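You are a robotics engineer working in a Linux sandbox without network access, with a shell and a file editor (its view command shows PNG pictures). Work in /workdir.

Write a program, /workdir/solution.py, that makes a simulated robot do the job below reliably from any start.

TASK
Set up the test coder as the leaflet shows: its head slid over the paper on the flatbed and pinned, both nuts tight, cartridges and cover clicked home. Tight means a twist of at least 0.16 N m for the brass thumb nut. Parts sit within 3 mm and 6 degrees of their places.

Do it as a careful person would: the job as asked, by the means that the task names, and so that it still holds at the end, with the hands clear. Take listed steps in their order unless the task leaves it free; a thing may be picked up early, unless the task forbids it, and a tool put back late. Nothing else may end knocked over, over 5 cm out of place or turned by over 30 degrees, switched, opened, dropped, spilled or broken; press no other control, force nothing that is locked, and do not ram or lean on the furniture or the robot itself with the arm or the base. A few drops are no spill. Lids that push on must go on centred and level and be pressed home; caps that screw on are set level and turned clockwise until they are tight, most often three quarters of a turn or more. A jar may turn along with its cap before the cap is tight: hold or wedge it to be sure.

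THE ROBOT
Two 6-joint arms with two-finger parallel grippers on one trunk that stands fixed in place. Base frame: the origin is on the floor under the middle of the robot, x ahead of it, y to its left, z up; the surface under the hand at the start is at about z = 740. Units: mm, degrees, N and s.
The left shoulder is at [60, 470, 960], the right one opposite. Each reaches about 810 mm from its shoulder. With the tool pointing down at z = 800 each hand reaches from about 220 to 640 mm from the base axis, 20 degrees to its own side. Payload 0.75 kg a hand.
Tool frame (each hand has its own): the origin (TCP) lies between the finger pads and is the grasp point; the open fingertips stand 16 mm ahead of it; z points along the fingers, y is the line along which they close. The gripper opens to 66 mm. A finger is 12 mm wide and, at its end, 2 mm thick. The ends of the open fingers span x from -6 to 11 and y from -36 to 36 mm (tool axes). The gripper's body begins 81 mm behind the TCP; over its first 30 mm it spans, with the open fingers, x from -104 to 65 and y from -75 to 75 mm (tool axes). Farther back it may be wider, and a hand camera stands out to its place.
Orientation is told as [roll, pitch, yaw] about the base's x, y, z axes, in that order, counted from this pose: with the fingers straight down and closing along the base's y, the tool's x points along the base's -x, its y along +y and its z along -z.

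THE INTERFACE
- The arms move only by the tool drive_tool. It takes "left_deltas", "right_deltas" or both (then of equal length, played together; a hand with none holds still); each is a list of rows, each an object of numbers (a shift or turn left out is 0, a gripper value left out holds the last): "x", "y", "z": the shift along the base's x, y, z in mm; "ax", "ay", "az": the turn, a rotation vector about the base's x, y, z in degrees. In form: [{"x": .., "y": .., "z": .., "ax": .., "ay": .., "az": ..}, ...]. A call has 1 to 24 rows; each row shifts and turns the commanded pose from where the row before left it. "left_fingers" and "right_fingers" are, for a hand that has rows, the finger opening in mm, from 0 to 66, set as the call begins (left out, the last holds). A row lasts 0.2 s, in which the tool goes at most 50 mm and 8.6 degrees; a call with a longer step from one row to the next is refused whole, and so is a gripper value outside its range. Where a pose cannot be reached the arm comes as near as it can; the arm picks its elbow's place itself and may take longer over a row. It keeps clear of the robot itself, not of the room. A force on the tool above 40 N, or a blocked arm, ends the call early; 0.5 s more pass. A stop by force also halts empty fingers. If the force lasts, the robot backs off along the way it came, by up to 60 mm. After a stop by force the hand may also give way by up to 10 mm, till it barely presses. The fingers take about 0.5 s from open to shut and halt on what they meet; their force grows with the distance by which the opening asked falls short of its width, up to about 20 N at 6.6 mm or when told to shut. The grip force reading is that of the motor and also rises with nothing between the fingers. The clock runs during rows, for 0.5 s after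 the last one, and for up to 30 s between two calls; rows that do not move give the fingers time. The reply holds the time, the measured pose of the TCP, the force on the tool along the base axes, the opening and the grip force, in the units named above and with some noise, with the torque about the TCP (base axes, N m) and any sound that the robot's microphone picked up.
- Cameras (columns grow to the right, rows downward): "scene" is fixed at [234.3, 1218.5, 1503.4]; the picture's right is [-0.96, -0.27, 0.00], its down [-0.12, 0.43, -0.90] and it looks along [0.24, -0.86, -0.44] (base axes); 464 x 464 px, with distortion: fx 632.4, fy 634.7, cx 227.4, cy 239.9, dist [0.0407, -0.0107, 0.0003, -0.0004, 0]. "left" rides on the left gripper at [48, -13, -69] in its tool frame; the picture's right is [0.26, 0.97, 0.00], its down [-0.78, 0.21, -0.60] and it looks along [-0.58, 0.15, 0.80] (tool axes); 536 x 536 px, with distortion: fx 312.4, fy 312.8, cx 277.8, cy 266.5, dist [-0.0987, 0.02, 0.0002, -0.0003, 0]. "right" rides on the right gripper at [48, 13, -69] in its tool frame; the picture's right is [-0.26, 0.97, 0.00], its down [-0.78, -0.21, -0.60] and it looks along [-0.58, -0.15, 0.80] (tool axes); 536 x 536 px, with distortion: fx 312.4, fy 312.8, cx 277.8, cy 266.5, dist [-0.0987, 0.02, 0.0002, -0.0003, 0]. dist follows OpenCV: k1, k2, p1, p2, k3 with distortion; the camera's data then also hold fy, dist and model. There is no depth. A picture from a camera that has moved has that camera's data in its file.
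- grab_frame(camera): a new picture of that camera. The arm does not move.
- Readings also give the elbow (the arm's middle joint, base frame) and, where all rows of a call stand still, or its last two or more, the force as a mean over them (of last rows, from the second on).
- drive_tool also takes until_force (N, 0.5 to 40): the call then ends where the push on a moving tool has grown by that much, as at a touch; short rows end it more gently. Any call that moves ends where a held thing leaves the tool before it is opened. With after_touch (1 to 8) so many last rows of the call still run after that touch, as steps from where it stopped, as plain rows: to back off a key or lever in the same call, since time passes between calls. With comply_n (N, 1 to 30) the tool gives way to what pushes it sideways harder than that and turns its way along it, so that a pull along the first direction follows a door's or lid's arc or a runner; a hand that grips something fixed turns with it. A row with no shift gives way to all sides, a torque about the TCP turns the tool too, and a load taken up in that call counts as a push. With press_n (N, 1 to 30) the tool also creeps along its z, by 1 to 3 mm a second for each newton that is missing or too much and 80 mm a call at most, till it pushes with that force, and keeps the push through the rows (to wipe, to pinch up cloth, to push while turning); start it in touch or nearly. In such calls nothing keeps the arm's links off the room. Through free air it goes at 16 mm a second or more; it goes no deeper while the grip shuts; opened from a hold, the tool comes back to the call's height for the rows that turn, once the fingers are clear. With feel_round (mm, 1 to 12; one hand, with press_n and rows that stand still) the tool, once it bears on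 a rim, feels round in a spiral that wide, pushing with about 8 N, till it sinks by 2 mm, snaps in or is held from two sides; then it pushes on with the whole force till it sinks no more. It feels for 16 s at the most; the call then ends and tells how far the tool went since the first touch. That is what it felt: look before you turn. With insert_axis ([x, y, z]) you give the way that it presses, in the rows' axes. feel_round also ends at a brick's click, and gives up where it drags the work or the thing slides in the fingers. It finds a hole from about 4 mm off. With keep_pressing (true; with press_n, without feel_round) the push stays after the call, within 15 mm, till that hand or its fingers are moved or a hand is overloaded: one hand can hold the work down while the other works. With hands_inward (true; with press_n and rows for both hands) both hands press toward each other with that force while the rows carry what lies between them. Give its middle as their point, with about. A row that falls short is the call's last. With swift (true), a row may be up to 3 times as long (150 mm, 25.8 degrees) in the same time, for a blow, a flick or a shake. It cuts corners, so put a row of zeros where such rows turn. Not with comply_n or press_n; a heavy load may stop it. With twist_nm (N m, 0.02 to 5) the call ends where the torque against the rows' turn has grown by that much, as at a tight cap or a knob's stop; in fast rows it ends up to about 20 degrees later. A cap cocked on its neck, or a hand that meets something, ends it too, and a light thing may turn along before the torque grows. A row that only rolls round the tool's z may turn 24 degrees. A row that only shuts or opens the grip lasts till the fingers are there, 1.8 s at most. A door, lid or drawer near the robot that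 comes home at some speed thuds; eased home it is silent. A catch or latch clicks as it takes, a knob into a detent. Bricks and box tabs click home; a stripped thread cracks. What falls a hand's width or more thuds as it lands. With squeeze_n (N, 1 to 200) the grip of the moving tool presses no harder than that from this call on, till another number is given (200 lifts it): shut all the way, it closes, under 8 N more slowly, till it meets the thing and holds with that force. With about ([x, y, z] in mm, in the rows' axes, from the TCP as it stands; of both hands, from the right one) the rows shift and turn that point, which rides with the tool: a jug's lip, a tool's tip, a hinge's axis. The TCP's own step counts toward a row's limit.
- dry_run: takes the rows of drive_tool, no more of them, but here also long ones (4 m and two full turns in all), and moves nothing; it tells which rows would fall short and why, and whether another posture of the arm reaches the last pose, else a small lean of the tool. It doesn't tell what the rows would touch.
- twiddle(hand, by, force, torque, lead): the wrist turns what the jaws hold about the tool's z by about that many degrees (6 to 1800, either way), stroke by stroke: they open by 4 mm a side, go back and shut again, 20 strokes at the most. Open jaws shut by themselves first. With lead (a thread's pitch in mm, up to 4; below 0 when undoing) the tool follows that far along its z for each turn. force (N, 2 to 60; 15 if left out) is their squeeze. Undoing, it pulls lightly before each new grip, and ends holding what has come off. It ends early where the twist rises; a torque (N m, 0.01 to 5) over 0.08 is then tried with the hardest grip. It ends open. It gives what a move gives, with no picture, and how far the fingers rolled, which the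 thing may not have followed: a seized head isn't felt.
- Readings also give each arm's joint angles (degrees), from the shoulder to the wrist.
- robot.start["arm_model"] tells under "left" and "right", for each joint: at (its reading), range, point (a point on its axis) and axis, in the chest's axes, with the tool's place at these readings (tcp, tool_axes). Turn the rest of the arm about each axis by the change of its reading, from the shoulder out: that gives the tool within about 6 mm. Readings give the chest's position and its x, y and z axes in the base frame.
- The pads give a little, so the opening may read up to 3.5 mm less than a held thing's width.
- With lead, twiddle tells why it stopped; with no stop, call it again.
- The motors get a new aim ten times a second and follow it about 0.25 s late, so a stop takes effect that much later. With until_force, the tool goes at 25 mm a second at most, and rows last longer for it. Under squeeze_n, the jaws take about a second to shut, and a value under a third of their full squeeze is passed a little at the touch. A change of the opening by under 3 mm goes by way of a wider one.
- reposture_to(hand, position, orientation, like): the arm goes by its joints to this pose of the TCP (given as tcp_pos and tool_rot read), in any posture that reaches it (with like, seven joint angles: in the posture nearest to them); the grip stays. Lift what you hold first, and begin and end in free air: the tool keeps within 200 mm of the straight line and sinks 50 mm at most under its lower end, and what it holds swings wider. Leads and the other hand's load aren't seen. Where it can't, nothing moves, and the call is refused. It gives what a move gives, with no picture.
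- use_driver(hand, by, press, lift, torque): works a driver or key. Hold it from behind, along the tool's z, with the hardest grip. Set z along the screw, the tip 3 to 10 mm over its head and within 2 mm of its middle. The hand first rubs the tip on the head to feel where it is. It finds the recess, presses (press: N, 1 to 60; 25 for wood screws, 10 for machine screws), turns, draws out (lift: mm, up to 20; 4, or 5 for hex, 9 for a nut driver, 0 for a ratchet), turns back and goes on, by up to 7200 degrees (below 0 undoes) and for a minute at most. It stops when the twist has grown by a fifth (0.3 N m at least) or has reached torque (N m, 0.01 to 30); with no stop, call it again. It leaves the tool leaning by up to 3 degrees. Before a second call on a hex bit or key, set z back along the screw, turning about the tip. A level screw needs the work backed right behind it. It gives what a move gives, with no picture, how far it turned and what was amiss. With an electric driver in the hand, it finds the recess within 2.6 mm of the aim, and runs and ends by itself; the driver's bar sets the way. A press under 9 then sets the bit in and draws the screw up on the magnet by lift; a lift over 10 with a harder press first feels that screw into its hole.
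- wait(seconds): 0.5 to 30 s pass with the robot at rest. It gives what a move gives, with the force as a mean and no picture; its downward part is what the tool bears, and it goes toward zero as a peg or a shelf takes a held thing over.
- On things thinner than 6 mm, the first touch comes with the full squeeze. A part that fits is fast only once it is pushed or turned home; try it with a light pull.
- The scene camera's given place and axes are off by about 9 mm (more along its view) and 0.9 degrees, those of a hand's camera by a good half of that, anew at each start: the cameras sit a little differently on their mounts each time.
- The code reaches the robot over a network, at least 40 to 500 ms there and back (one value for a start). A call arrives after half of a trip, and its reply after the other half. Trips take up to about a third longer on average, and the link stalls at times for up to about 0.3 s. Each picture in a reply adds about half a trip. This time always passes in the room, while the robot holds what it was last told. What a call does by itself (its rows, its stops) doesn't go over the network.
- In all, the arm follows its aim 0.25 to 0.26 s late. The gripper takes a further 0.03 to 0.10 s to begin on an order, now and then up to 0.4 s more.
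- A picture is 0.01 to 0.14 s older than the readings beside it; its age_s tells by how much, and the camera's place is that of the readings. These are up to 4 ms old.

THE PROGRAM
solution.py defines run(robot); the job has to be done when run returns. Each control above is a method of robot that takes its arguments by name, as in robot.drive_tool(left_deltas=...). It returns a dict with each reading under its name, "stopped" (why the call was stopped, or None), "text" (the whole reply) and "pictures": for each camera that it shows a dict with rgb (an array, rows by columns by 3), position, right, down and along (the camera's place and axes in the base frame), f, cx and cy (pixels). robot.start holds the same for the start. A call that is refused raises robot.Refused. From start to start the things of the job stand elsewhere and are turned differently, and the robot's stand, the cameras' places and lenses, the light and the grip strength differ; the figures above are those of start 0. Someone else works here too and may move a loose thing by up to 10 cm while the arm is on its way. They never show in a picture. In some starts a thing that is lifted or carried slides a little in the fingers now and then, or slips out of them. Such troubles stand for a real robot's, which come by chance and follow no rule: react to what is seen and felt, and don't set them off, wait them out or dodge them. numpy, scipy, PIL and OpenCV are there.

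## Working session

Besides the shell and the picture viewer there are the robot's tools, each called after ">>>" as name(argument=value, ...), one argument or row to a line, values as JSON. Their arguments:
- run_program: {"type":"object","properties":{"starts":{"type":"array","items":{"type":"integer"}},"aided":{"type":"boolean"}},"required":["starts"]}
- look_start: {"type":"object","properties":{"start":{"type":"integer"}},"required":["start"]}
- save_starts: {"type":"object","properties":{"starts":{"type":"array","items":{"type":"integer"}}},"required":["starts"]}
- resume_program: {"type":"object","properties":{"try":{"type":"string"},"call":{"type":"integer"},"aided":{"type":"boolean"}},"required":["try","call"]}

Start 0 reads:
time_s: 0.0
left_tcp_pos: [350.1, 37.4, 999.9]
left_tool_rot: [0.8, 0.5, -0.3]
left_contact_force: [0.5, 0.6, -0.1]
left_moment: [0.03, 0.03, -0.03]
left_gripper_width: 66.1
left_grip_force: 0.0
left_joint angles: [56.2, 36.5, 0.0, 47.0, 0.0, 97.5, 55.8]
left_elbow: [186.6, 283.3, 1166.0]
right_tcp_pos: [313.3, -337.6, 1128.2]
right_tool_rot: [-0.3, 0.5, 0.1]
right_contact_force: [0.0, -0.2, 0.0]
right_moment: [-0.03, 0.03, 0.02]
right_gripper_width: 66.2
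right_grip_force: 0.0
right_joint angles: [27.6, -12.3, 0.0, 90.3, 0.0, 102.6, 27.5]
right_elbow: [56.5, -472.1, 1266.2]
chest position: [-0.2, -0.1, 960.0]
chest axes: [[1.0, 0.0004, 0.0], [-0.0004, 1.0, 0.0], [0.0, 0.0, 1.0]]
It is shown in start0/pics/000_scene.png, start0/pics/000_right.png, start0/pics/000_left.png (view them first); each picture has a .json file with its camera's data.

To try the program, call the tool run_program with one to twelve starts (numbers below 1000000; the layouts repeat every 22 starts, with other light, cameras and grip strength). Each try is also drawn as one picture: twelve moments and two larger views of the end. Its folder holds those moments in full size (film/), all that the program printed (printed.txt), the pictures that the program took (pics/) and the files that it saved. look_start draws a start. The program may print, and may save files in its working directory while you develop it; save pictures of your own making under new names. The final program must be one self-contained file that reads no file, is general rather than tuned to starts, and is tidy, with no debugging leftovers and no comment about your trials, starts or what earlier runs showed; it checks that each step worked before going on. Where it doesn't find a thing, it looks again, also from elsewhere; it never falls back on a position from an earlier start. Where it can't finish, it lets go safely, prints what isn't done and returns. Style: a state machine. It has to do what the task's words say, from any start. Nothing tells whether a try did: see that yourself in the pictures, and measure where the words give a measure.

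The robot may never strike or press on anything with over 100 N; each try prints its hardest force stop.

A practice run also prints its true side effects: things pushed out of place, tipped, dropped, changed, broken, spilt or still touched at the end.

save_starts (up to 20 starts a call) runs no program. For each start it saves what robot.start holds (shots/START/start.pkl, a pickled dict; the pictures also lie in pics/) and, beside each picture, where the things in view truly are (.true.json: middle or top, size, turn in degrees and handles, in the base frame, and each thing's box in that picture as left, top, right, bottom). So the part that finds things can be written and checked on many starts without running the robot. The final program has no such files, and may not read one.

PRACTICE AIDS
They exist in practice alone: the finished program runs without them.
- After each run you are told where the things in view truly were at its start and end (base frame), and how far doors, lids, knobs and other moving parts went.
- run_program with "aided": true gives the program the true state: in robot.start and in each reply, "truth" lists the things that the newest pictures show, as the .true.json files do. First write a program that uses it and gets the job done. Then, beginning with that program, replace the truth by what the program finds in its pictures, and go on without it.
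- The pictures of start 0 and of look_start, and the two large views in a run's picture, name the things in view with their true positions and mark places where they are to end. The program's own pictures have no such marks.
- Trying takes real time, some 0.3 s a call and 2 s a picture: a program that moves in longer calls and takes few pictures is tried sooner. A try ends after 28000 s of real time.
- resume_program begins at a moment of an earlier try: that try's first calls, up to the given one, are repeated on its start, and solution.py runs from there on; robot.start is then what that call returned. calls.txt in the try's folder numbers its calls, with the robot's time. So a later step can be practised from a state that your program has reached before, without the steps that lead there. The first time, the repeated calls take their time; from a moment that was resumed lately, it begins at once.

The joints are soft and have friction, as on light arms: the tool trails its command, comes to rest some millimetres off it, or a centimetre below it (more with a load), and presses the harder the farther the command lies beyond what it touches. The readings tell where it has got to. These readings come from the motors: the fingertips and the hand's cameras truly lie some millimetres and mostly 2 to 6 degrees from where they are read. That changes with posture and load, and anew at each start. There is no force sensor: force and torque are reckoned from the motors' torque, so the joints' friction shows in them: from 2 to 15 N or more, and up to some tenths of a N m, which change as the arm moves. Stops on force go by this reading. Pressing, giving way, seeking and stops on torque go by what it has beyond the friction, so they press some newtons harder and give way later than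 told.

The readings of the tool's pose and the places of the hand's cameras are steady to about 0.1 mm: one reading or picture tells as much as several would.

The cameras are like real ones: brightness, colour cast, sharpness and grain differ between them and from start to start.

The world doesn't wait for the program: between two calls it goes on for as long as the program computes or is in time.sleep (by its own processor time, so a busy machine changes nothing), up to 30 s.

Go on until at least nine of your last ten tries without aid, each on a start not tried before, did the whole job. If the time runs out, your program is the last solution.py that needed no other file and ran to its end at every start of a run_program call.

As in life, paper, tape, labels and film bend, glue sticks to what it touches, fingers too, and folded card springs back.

```bash
cd /workdir; ls -laR . | head -50; cat start0/pics/*.json; nproc; free -g; python3 -V
```

```text
.:
total 16
drwxr-xr-x  4 agent agent 4096 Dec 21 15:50 .
drwxr-xr-x 22 root  root  4096 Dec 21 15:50 ..
drwxr-xr-x  2 agent agent 4096 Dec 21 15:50 pics
drwxr-xr-x  3 agent agent 4096 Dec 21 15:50 start0

./pics:
total 8
drwxr-xr-x 2 agent agent 4096 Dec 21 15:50 .
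drwxr-xr-x 4 agent agent 4096 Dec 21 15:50 ..

./start0:
total 12
drwxr-xr-x 3 agent agent 4096 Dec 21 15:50 .
drwxr-xr-x 4 agent agent 4096 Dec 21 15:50 ..
drwxr-xr-x 2 agent agent 4096 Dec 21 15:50 pics

./start0/pics:
total 988
drwxr-xr-x 2 agent agent   4096 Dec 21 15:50 .
drwxr-xr-x 3 agent agent   4096 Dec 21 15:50 ..
-rw-r--r-- 1 agent agent    272 Jan  1  1970 000_left.json
-rw-r--r-- 1 agent agent 359825 Jan  1  1970 000_left.png
-rw-r--r-- 1 agent agent    275 Jan  1  1970 000_right.json
-rw-r--r-- 1 agent agent 326736 Jan  1  1970 000_right.png
-rw-r--r-- 1 agent agent    274 Jan  1  1970 000_scene.json
-rw-r--r-- 1 agent agent 302060 Jan  1  1970 000_scene.png
{"position": [303.0, 24.2, 1068.8], "right": [-0.2495, 0.9683, 0.0151], "down": [0.7823, 0.1923, 0.5925], "along": [0.5709, 0.1596, -0.8054], "f": 312.4, "cx": 277.8, "cy": 266.5, "fy": 312.8, "dist": [-0.0987, 0.02, 0.0002, -0.0003, 0], "model": "radial", "age_s": 0.034}{"position": [266.1, -324.3, 1198.6], "right": [0.2551, 0.9669, -0.0082], "down": [0.7812, -0.2011, 0.591], "along": [0.5698, -0.1572, -0.8066], "f": 312.4, "cx": 277.8, "cy": 266.5, "fy": 312.8, "dist": [-0.0987, 0.02, 0.0002, -0.0003, 0], "model": "radial", "age_s": 0.035}{"position": [234.3, 1218.5, 1503.4], "right": [-0.9635, -0.2676, 0.0], "down": [-0.1184, 0.4264, -0.8967], "along": [0.24, -0.864, -0.4425], "f": 632.4, "cx": 227.4, "cy": 239.9, "fy": 634.7, "dist": [0.0407, -0.0107, 0.0003, -0.0004, 0], "model": "radial", "age_s": 0.051}2
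               total        used        free      shared  buff/cache   available
Mem:               3           0           3           0           0           3
Swap:              0           0           0
Python 3.13.15
```

View /workdir/start0/pics/000_scene.png

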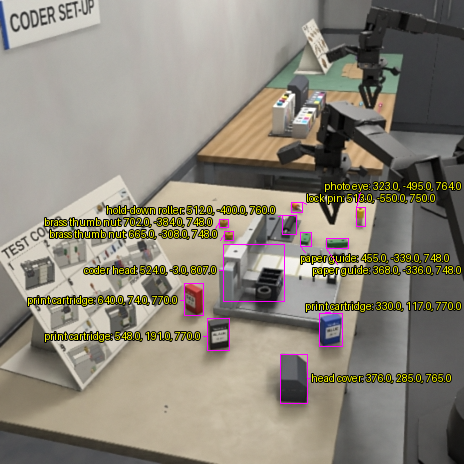

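View /workdir/start0/pics/000_left.png

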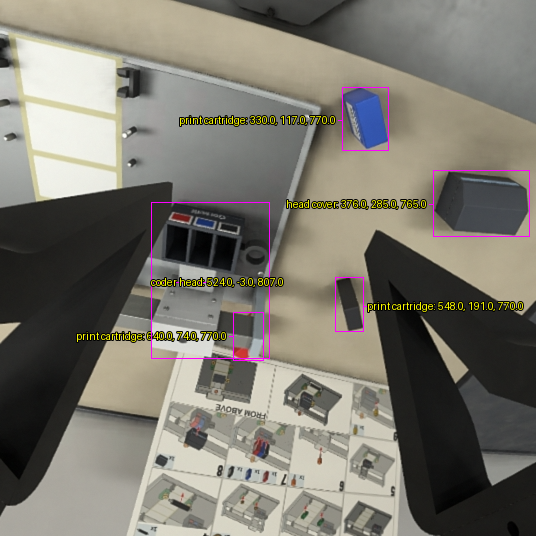

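View /workdir/start0/pics/000_right.png

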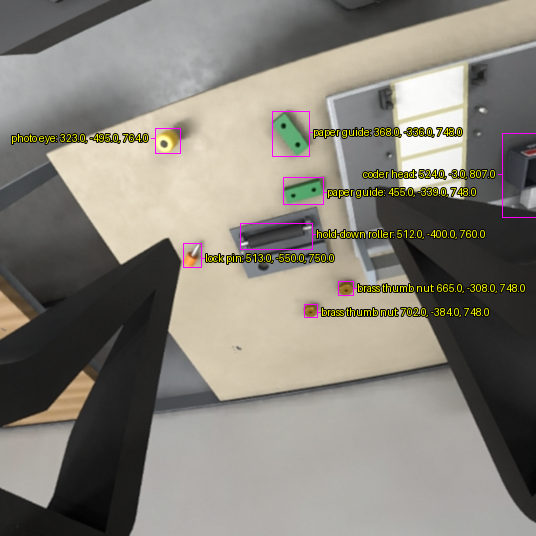

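>>> save_starts(
  starts=[0,1,2,3,4,5,6,7,8,9,10,11,12,13,14,15,16,17,18,19],
)

```text
shots/0: start.pkl, pics/000_scene.true.json, pics/000_right.true.json, pics/000_left.true.json
shots/1: start.pkl, pics/000_scene.true.json, pics/000_right.true.json, pics/000_left.true.json
shots/2: start.pkl, pics/000_scene.true.json, pics/000_right.true.json, pics/000_left.true.json
shots/3: start.pkl, pics/000_scene.true.json, pics/000_right.true.json, pics/000_left.true.json
shots/4: start.pkl, pics/000_scene.true.json, pics/000_right.true.json, pics/000_left.true.json
shots/5: start.pkl, pics/000_scene.true.json, pics/000_right.true.json, pics/000_left.true.json
shots/6: start.pkl, pics/000_scene.true.json, pics/000_right.true.json, pics/000_left.true.json
shots/7: start.pkl, pics/000_scene.true.json, pics/000_right.true.json, pics/000_left.true.json
shots/8: start.pkl, pics/000_scene.true.json, pics/000_right.true.json, pics/000_left.true.json
shots/9: start.pkl, pics/000_scene.true.json, pics/000_right.true.json, pics/000_left.true.json
shots/10: start.pkl, pics/000_scene.true.json, pics/000_right.true.json, pics/000_left.true.json
shots/11: start.pkl, pics/000_scene.true.json, pics/000_right.true.json, pics/000_left.true.json
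shots/12: start.pkl, pics/000_scene.true.json, pics/000_right.true.json, pics/000_left.true.json
shots/13: start.pkl, pics/000_scene.true.json, pics/000_right.true.json, pics/000_left.true.json
shots/14: start.pkl, pics/000_scene.true.json, pics/000_right.true.json, pics/000_left.true.json
shots/15: start.pkl, pics/000_scene.true.json, pics/000_right.true.json, pics/000_left.true.json
shots/16: start.pkl, pics/000_scene.true.json, pics/000_right.true.json, pics/000_left.true.json
shots/17: start.pkl, pics/000_scene.true.json, pics/000_right.true.json, pics/000_left.true.json
shots/18: start.pkl, pics/000_scene.true.json, pics/000_right.true.json, pics/000_left.true.json
shots/19: start.pkl, pics/000_scene.true.json, pics/000_right.true.json, pics/000_left.true.json
```

>>> look_start(
  start=1,
)

```text
time_s: 0.0
left_tcp_pos: [283.9, 49.2, 1043.3]
left_tool_rot: [0.9, 0.5, -0.3]
left_contact_force: [0.2, -0.9, 0.3]
left_moment: [0.01, 0.0, 0.02]
left_gripper_width: 65.9
left_grip_force: 0.1
left_joint angles: [62.0, 25.4, 0.0, 57.4, 0.0, 98.2, 61.7]
left_elbow: [147.4, 308.9, 1206.5]
right_tcp_pos: [295.1, -194.5, 1108.6]
right_tool_rot: [-0.6, 0.5, 0.2]
right_contact_force: [0.6, 0.0, -0.4]
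right_moment: [0.01, -0.02, 0.03]
right_gripper_width: 66.0
right_grip_force: 0.1
right_joint angles: [49.5, 1.8, 0.0, 78.5, 0.0, 100.4, 49.3]
right_elbow: [106.1, -417.4, 1257.5]
chest position: [-0.2, 0.2, 960.1]
chest axes: [[1.0, 0.0, 0.0], [0.0, 1.0, 0.0], [0.0, 0.0, 1.0]]
pictures: runs/002_start1/pics/000_scene.png, runs/002_start1/pics/000_right.png, runs/002_start1/pics/000_left.png
```

```bash
cd /workdir; ls -R shots/0; cat shots/0/pics/000_scene.true.json; echo; cat shots/0/pics/000_left.true.json; echo; cat shots/0/pics/000_right.true.json; python3 -c "
import pickle
d=pickle.load(open('shots/0/start.pkl','rb'))
for k,v in d.items():
    if k=='pictures':
        for c,p in v.items(): print(c,{a:(b if a!='rgb' else b.shape) for a,b in p.items()})
    else: print(k,v)
"; pip list 2>/dev/null
```

```text
shots/0:
pics
start.pkl

shots/0/pics:
000_left.json
000_left.png
000_left.true.json
000_right.json
000_right.png
000_right.true.json
000_scene.json
000_scene.png
000_scene.true.json
{"time_s": 0.0, "things": [{"name": "paper guide", "centre": [455.0, -339.0, 748.0], "size": [22.0, 56.0, 16.0], "yaw": -179.0, "tilt": 0, "foot_top_z": [740.0, 756.0], "box": [300, 232, 311, 246]}, {"name": "paper guide", "centre": [368.0, -336.0, 748.0], "size": [22.0, 56.0, 16.0], "yaw": -68.0, "tilt": 0, "foot_top_z": [740.0, 756.0], "box": [326, 238, 348, 248]}, {"name": "hold-down roller", "centre": [512.0, -400.0, 760.0], "size": [121.0, 22.0, 22.0], "yaw": -90.0, "tilt": 15, "foot_top_z": [746.0, 773.0], "box": [282, 215, 296, 234]}, {"name": "lock pin", "centre": [513.0, -550.0, 750.0], "size": [20.0, 20.0, 50.0], "yaw": 41.0, "tilt": 90, "foot_top_z": [740.0, 760.0], "box": [291, 202, 302, 212]}, {"name": "photo eye", "centre": [323.0, -495.0, 764.0], "size": [24.0, 24.0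, 48.0], "yaw": 35.0, "tilt": 0, "foot_top_z": [740.0, 788.0], "box": [356, 207, 365, 226]}, {"name": "brass thumb nut", "centre": [702.0, -384.0, 748.0], "size": [26.0, 26.0, 17.0], "yaw": 137.0, "tilt": 0, "foot_top_z": [740.0, 757.0], "box": [219, 219, 228, 227]}, {"name": "brass thumb nut", "centre": [665.0, -308.0, 748.0], "size": [26.0, 26.0, 17.0], "yaw": -40.0, "tilt": 0, "foot_top_z": [740.0, 757.0], "box": [224, 231, 233, 240]}, {"name": "print cartridge", "centre": [548.0, 191.0, 770.0], "size": [20.0, 40.0, 60.0], "yaw": -59.0, "tilt": 0, "foot_top_z": [740.0, 800.0], "box": [207, 318, 229, 350]}, {"name": "print cartridge", "centre": [330.0, 117.0, 770.0], "size": [20.0, 40.0, 60.0], "yaw": 127.0, "tilt": 0, "foot_top_z": [740.0, 800.0], "box": [319, 313, 342, 346]}, {"name": "print cartridge", "centre": [640.0, 74.0, 770.0], "size": [20.0, 40.0, 60.0], "yaw": -120.0, "tilt": 0, "foot_top_z": [740.0, 800.0], "box": [184, 283, 203, 315]}, {"name": "head cover", "centre": [376.0, 285.0, 765.0], "size": [77.0, 49.0, 50.0], "yaw": 101.0, "tilt": 0, "foot_top_z": [740.0, 790.0], "box": [280, 354, 307, 403]}, {"name": "coder head", "centre": [524.0, -3.0, 807.0], "handles": [[484.0, -5.0, 790.0]], "moves": "slides", "axis": [0.0, -1.0, 0.0], "now": 0.0, "shut_open": [0.0, 215.0], "box": [223, 244, 284, 301]}]}
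{"time_s": 0.0, "things": [{"name": "paper guide", "centre": [455.0, -339.0, 748.0], "size": [22.0, 56.0, 16.0], "yaw": -179.0, "tilt": 0, "foot_top_z": [740.0, 756.0]}, {"name": "paper guide", "centre": [368.0, -336.0, 748.0], "size": [22.0, 56.0, 16.0], "yaw": -68.0, "tilt": 0, "foot_top_z": [740.0, 756.0]}, {"name": "hold-down roller", "centre": [512.0, -400.0, 760.0], "size": [121.0, 22.0, 22.0], "yaw": -90.0, "tilt": 15, "foot_top_z": [746.0, 773.0]}, {"name": "lock pin", "centre": [513.0, -550.0, 750.0], "size": [20.0, 20.0, 50.0], "yaw": 41.0, "tilt": 90, "foot_top_z": [740.0, 760.0]}, {"name": "photo eye", "centre": [323.0, -495.0, 764.0], "size": [24.0, 24.0, 48.0], "yaw": 35.0, "tilt": 0, "foot_top_z": [740.0, 788.0]}, {"name": "brass thumb nut", "centre": [702.0, -384.0, 748.0], "size": [26.0, 26.0, 17.0], "yaw": 137.0, "tilt": 0, "foot_top_z": [740.0, 757.0]}, {"name": "brass thumb nut", "centre": [665.0, -308.0, 748.0], "size": [26.0, 26.0, 17.0], "yaw": -40.0, "tilt": 0, "foot_top_z": [740.0, 757.0]}, {"name": "print cartridge", "centre": [548.0, 191.0, 770.0], "size": [20.0, 40.0, 60.0], "yaw": -59.0, "tilt": 0, "foot_top_z": [740.0, 800.0], "box": [335, 277, 363, 331]}, {"name": "print cartridge", "centre": [330.0, 117.0, 770.0], "size": [20.0, 40.0, 60.0], "yaw": 127.0, "tilt": 0, "foot_top_z": [740.0, 800.0], "box": [342, 87, 388, 150]}, {"name": "print cartridge", "centre": [640.0, 74.0, 770.0], "size": [20.0, 40.0, 60.0], "yaw": -120.0, "tilt": 0, "foot_top_z": [740.0, 800.0], "box": [233, 312, 263, 360]}, {"name": "head cover", "centre": [376.0, 285.0, 765.0], "size": [77.0, 49.0, 50.0], "yaw": 101.0, "tilt": 0, "foot_top_z": [740.0, 790.0], "box": [433, 170, 529, 236]}, {"name": "coder head", "centre": [524.0, -3.0, 807.0], "handles": [[484.0, -5.0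, 790.0]], "moves": "slides", "axis": [0.0, -1.0, 0.0], "now": 0.0, "shut_open": [0.0, 215.0], "box": [151, 202, 269, 358]}]}
{"time_s": 0.0, "things": [{"name": "paper guide", "centre": [455.0, -339.0, 748.0], "size": [22.0, 56.0, 16.0], "yaw": -179.0, "tilt": 0, "foot_top_z": [740.0, 756.0], "box": [283, 177, 323, 204]}, {"name": "paper guide", "centre": [368.0, -336.0, 748.0], "size": [22.0, 56.0, 16.0], "yaw": -68.0, "tilt": 0, "foot_top_z": [740.0, 756.0], "box": [272, 111, 309, 156]}, {"name": "hold-down roller", "centre": [512.0, -400.0, 760.0], "size": [121.0, 22.0, 22.0], "yaw": -90.0, "tilt": 15, "foot_top_z": [746.0, 773.0], "box": [240, 223, 312, 249]}, {"name": "lock pin", "centre": [513.0, -550.0, 750.0], "size": [20.0, 20.0, 50.0], "yaw": 41.0, "tilt": 90, "foot_top_z": [740.0, 760.0], "box": [183, 243, 201, 267]}, {"name": "photo eye", "centre": [323.0, -495.0, 764.0], "size": [24.0, 24.0, 48.0], "yaw": 35.0, "tilt": 0, "foot_top_z": [740.0, 788.0], "box": [155, 128, 180, 153]}, {"name": "brass thumb nut", "centre": [702.0, -384.0, 748.0], "size": [26.0, 26.0, 17.0], "yaw": 137.0, "tilt": 0, "foot_top_z": [740.0, 757.0], "box": [304, 304, 317, 317]}, {"name": "brass thumb nut", "centre": [665.0, -308.0, 748.0], "size": [26.0, 26.0, 17.0], "yaw": -40.0, "tilt": 0, "foot_top_z": [740.0, 757.0], "box": [338, 281, 353, 295]}, {"name": "print cartridge", "centre": [548.0, 191.0, 770.0], "size": [20.0, 40.0, 60.0], "yaw": -59.0, "tilt": 0, "foot_top_z": [740.0, 800.0]}, {"name": "print cartridge", "centre": [330.0, 117.0, 770.0], "size": [20.0, 40.0, 60.0], "yaw": 127.0, "tilt": 0, "foot_top_z": [740.0, 800.0]}, {"name": "print cartridge", "centre": [640.0, 74.0, 770.0], "size": [20.0, 40.0, 60.0], "yaw": -120.0, "tilt": 0, "foot_top_z": [740.0, 800.0]}, {"name":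 "head cover", "centre": [376.0, 285.0, 765.0], "size": [77.0, 49.0, 50.0], "yaw": 101.0, "tilt": 0, "foot_top_z": [740.0, 790.0]}, {"name": "coder head", "centre": [524.0, -3.0, 807.0], "handles": [[484.0, -5.0, 790.0]], "moves": "slides", "axis": [0.0, -1.0, 0.0], "now": 0.0, "shut_open": [0.0, 215.0], "box": [502, 133, 567, 217]}]}stopped None
text time_s: 0.0
left_tcp_pos: [350.1, 37.4, 999.9]
left_tool_rot: [0.8, 0.5, -0.3]
left_contact_force: [0.5, 0.6, -0.1]
left_moment: [0.03, 0.03, -0.03]
left_gripper_width: 66.1
left_grip_force: 0.0
left_joint angles: [56.2, 36.5, 0.0, 47.0, 0.0, 97.5, 55.8]
left_elbow: [186.6, 283.3, 1166.0]
right_tcp_pos: [313.3, -337.6, 1128.2]
right_tool_rot: [-0.3, 0.5, 0.1]
right_contact_force: [0.0, -0.2, 0.0]
right_moment: [-0.03, 0.03, 0.02]
right_gripper_width: 66.2
right_grip_force: 0.0
right_joint angles: [27.6, -12.3, 0.0, 90.3, 0.0, 102.6, 27.5]
right_elbow: [56.5, -472.1, 1266.2]
chest position: [-0.2, -0.1, 960.0]
chest axes: [[1.0, 0.0004, 0.0], [-0.0004, 1.0, 0.0], [0.0, 0.0, 1.0]]
time_s 0.0
left_tcp_pos [350.1, 37.4, 999.9]
left_tool_rot [0.8, 0.5, -0.3]
left_contact_force [0.5, 0.6, -0.1]
left_moment [0.03, 0.03, -0.03]
left_gripper_width 66.1
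left_grip_force 0.0
left_joint angles [56.2, 36.5, 0.0, 47.0, 0.0, 97.5, 55.8]
left_elbow [186.6, 283.3, 1166.0]
right_tcp_pos [313.3, -337.6, 1128.2]
right_tool_rot [-0.3, 0.5, 0.1]
right_contact_force [0.0, -0.2, 0.0]
right_moment [-0.03, 0.03, 0.02]
right_gripper_width 66.2
right_grip_force 0.0
right_joint angles [27.6, -12.3, 0.0, 90.3, 0.0, 102.6, 27.5]
right_elbow [56.5, -472.1, 1266.2]
chest position [-0.2, -0.1, 960.0]
chest axes [[1.0, 0.0004, 0.0], [-0.0004, 1.0, 0.0], [0.0, 0.0, 1.0]]
scene {'position': array([ 234.3, 1218.5, 1503.4]), 'right': array([-0.9635, -0.2676,  0.    ]), 'down': array([-0.1184,  0.4264, -0.8967]), 'along': array([ 0.24  , -0.864 , -0.4425]), 'f': 632.4, 'cx': 227.4, 'cy': 239.9, 'fy': 634.7, 'dist': array([ 0.0407, -0.0107,  0.0003, -0.0004,  0.    ]), 'model': 'radial', 'age_s': 0.051, 'rgb': (464, 464, 3)}
right {'position': array([ 266.1, -324.3, 1198.6]), 'right': array([ 0.2551,  0.9669, -0.0082]), 'down': array([ 0.7812, -0.2011,  0.591 ]), 'along': array([ 0.5698, -0.1572, -0.8066]), 'f': 312.4, 'cx': 277.8, 'cy': 266.5, 'fy': 312.8, 'dist': array([-0.0987,  0.02  ,  0.0002, -0.0003,  0.    ]), 'model': 'radial', 'age_s': 0.035, 'rgb': (536, 536, 3)}
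left {'position': array([ 303. ,   24.2, 1068.8]), 'right': array([-0.2495,  0.9683,  0.0151]), 'down': array([0.7823, 0.1923, 0.5925]), 'along': array([ 0.5709,  0.1596, -0.8054]), 'f': 312.4, 'cx': 277.8, 'cy': 266.5, 'fy': 312.8, 'dist': array([-0.0987,  0.02  ,  0.0002, -0.0003,  0.    ]), 'model': 'radial', 'age_s': 0.034, 'rgb': (536, 536, 3)}
arm_model {'left': {'at': [56.16, 36.51, 0.0, 46.98, 0.04, 97.48, 55.78], 'range': [[-175.0, 175.0], [-104.0, 70.0], [0.0, 0.0], [2.0, 178.0], [-175.0, 175.0], [-105.0, 126.0], [-175.0, 175.0]], 'point': [[60.0, 470.0, -48.1], [60.0, 470.0, 0.0], [60.0, 470.0, 0.0], [186.1, 282.0, 205.7], [296.7, 116.9, 228.3], [352.0, 34.4, 239.7], [351.0, 35.8, 134.9]], 'axis': [[0.0, 0.0, -1.0], [0.8306, 0.5569, 0.0], [0.0, 0.0, 0.0], [0.8306, 0.5569, 0.0], [-0.5533, 0.8253, -0.1133], [0.8307, 0.5568, -0.0007], [0.01, -0.0137, 0.9999]], 'slides': [False, False, False, False, False, False, False], 'tcp': [350.1, 37.1, 40.0], 'tool_axes': [[-0.9999, 0.0058, 0.0093], [0.0059, 0.9999, 0.0136], [-0.0092, 0.0137, -0.9999]]}, 'right': {'at': [27.61, -12.26, 0.0, 90.3, -0.02, 102.62, 27.48], 'range': [[-175.0, 175.0], [-104.0, 70.0], [0.0, 0.0], [2.0, 178.0], [-175.0, 175.0], [-105.0, 126.0], [-175.0, 175.0]], 'point': [[60.0, -470.0, -48.0], [60.0, -470.0, 0.0], [60.0, -470.0, 0.0], [55.1, -472.5, 305.8], [228.5, -381.9, 347.2], [315.2, -336.6, 368.0], [314.1, -337.1, 263.2]], 'axis': [[0.0, 0.0, 1.0], [-0.4634, 0.8862, 0.0], [0.0, 0.0, 0.0], [-0.4634, 0.8862, 0.0], [0.8669, 0.4533, 0.2072], [-0.4633, 0.8862, -0.0003], [-0.0101, -0.0056, -0.9999]], 'slides': [False, False, False, False, False, False, False], 'tcp': [313.3, -337.7, 168.2], 'tool_axes': [[-1.0, -0.0014, 0.0093], [-0.0014, 1.0, -0.0056], [-0.0093, -0.0056, -0.9999]]}}
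```

View /workdir/runs/002_start1/pics/000_scene.png

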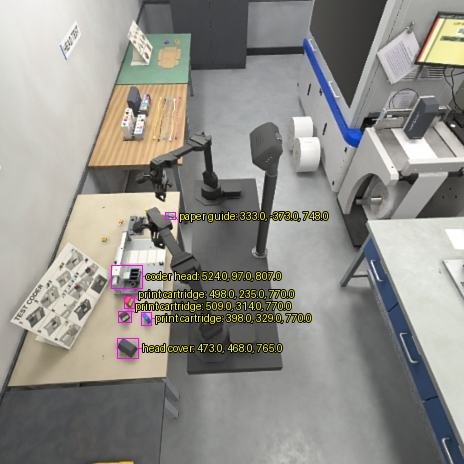

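```bash
cd /workdir; mkdir -p tools view; cat > tools/sheet.py <<'E'
import sys,pickle,numpy as np,cv2
def sheet(ims,cols,out,scale=1.0,labels=None):
    ims=[cv2.resize(i,None,fx=scale,fy=scale,interpolation=cv2.INTER_AREA if scale<1 else cv2.INTER_CUBIC) for i in ims]
    h=max(i.shape[0] for i in ims); w=max(i.shape[1] for i in ims)
    rows=(len(ims)+cols-1)//cols
    S=np.zeros((rows*h,cols*w,3),np.uint8)
    for k,i in enumerate(ims):
        y,x=(k//cols)*h,(k%cols)*w
        S[y:y+i.shape[0],x:x+i.shape[1]]=i
        if labels: cv2.putText(S,str(labels[k]),(x+4,y+16),0,0.55,(255,0,255),2)
    cv2.imwrite(out,S[:,:,::-1])
E
python3 -c "
import sys; sys.path.insert(0,'tools')
from sheet import *
import json
D=[pickle.load(open(f'shots/{s}/start.pkl','rb')) for s in range(20)]
for c in ['scene','left','right']:
    sheet([d['pictures'][c]['rgb'] for d in D],5,f'view/all_{c}.png',0.72,list(range(20)))
for s,d in enumerate(D):
    print(s,d['left_tcp_pos'],d['right_tcp_pos'],d['pictures']['scene']['position'],d['pictures']['scene']['f'],d['pictures']['scene']['rgb'].shape,d['pictures']['left']['f'],d['pictures']['left']['rgb'].shape,d['pictures']['left']['dist'], d['chest position'])
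"

```

```text
0 [350.1, 37.4, 999.9] [313.3, -337.6, 1128.2] [ 234.3 1218.5 1503.4] 632.4 (464, 464, 3) 312.4 (536, 536, 3) [-0.0987  0.02    0.0002 -0.0003  0.    ] [-0.2, -0.1, 960.0]
1 [283.9, 49.2, 1043.3] [295.1, -194.5, 1108.6] [2.200e+00 9.373e+02 2.238e+03] 298.0 (464, 464, 3) 312.4 (536, 536, 3) [-0.0987  0.02    0.0002 -0.0003  0.    ] [-0.2, 0.2, 960.1]
2 [329.9, 126.4, 1045.2] [401.7, -238.9, 1036.0] [-162.5 1062.8 2114. ] 277.8 (464, 464, 3) 312.4 (536, 536, 3) [-0.0987  0.02    0.0002 -0.0003  0.    ] [-0.1, -0.2, 959.9]
3 [352.0, 1.6, 996.8] [306.0, -285.3, 1105.5] [  -3.2 1522.  1727.7] 360.2 (464, 464, 3) 312.4 (536, 536, 3) [-0.0987  0.02    0.0002 -0.0003  0.    ] [0.1, 0.1, 960.0]
4 [348.1, 54.7, 1026.9] [350.7, -279.7, 1030.2] [-1.7000e+00  2.0899e+03  1.6568e+03] 632.4 (464, 464, 3) 312.4 (536, 536, 3) [-0.0987  0.02    0.0002 -0.0003  0.    ] [-0.0, -0.0, 959.8]
5 [326.4, 134.0, 1001.9] [329.8, -124.8, 1054.1] [  35.3 1202.9 1933.6] 285.0 (464, 464, 3) 312.4 (536, 536, 3) [-0.0987  0.02    0.0002 -0.0003  0.    ] [0.0, 0.0, 960.0]
6 [284.0, 50.5, 1050.3] [327.8, -330.7, 1127.4] [-217.4 2115.8 1654.5] 632.4 (464, 464, 3) 312.4 (536, 536, 3) [-0.0987  0.02    0.0002 -0.0003  0.    ] [-0.0, -0.1, 959.9]
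7 [287.2, 20.8, 1057.8] [330.0, -256.7, 1062.6] [ 120.3 1163.4 1976.2] 295.2 (464, 464, 3) 312.4 (536, 536, 3) [-0.0987  0.02    0.0002 -0.0003  0.    ] [-0.0, -0.1, 960.0]
8 [323.5, 142.3, 1054.3] [323.8, -139.0, 1002.1] [-795.9 1125.3 2039.8] 257.7 (464, 464, 3) 312.4 (536, 536, 3) [-0.0987  0.02    0.0002 -0.0003  0.    ] [0.0, 0.1, 960.0]
9 [311.7, 167.7, 1066.3] [337.4, -101.6, 1033.5] [ 133.9 1286.  1886.9] 271.2 (464, 464, 3) 312.4 (536, 536, 3) [-0.0987  0.02    0.0002 -0.0003  0.    ] [0.0, -0.1, 960.0]
10 [342.9, 81.9, 1000.6] [400.0, -242.5, 1043.4] [ 159.2 1087.3 1962.6] 292.5 (464, 464, 3) 312.4 (536, 536, 3) [-0.0987  0.02    0.0002 -0.0003  0.    ] [0.0, 0.1, 959.9]
11 [333.8, 114.8, 1049.5] [400.0, -203.2, 1001.9] [-505.3 2135.3 1909.2] 399.3 (464, 464, 3) 312.4 (536, 536, 3) [-0.0987  0.02    0.0002 -0.0003  0.    ] [0.0, -0.1, 960.0]
12 [342.3, 84.7, 1042.9] [313.9, -163.0, 1092.0] [ 345.9 1627.4 1842.7] 409.3 (464, 464, 3) 312.4 (536, 536, 3) [-0.0987  0.02    0.0002 -0.0003  0.    ] [0.0, -0.0, 959.9]
13 [288.1, -0.6, 1029.8] [365.5, -330.8, 1077.1] [  37.6 2084.2 1637.9] 632.4 (464, 464, 3) 312.4 (536, 536, 3) [-0.0987  0.02    0.0002 -0.0003  0.    ] [0.0, 0.0, 960.1]
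14 [339.2, 98.1, 1001.3] [414.8, -331.1, 1025.7] [  44.2 1299.5 1516.8] 632.4 (464, 464, 3) 312.4 (536, 536, 3) [-0.0987  0.02    0.0002 -0.0003  0.    ] [-0.0, 0.0, 960.0]
15 [337.2, 101.7, 1001.8] [309.4, -170.8, 1107.4] [-1370.9  1253.3  2244.8] 313.2 (464, 464, 3) 312.4 (536, 536, 3) [-0.0987  0.02    0.0002 -0.0003  0.    ] [-0.1, 0.0, 960.0]
16 [378.2, 266.0, 1078.8] [349.4, -44.3, 1000.2] [-1169.9 -1391.3  2147.1] 632.4 (464, 464, 3) 312.4 (536, 536, 3) [-0.0987  0.02    0.0002 -0.0003  0.    ] [-0.1, 0.0, 959.9]
17 [338.1, 99.5, 1000.7] [299.1, -188.3, 1119.1] [ 286.2 1084.7 1993.9] 333.3 (464, 464, 3) 312.4 (536, 536, 3) [-0.0987  0.02    0.0002 -0.0003  0.    ] [-0.1, -0.1, 960.0]
18 [300.3, 188.1, 1128.4] [328.5, -128.2, 1001.7] [ 193.5 1824.3 1690.8] 373.1 (464, 464, 3) 312.4 (536, 536, 3) [-0.0987  0.02    0.0002 -0.0003  0.    ] [-0.1, 0.2, 960.0]
19 [323.3, 142.2, 1046.6] [323.4, -140.5, 1001.6] [-866.9  904.4 2298. ] 238.3 (464, 464, 3) 312.4 (536, 536, 3) [-0.0987  0.02    0.0002 -0.0003  0.    ] [0.2, 0.0, 959.8]
```

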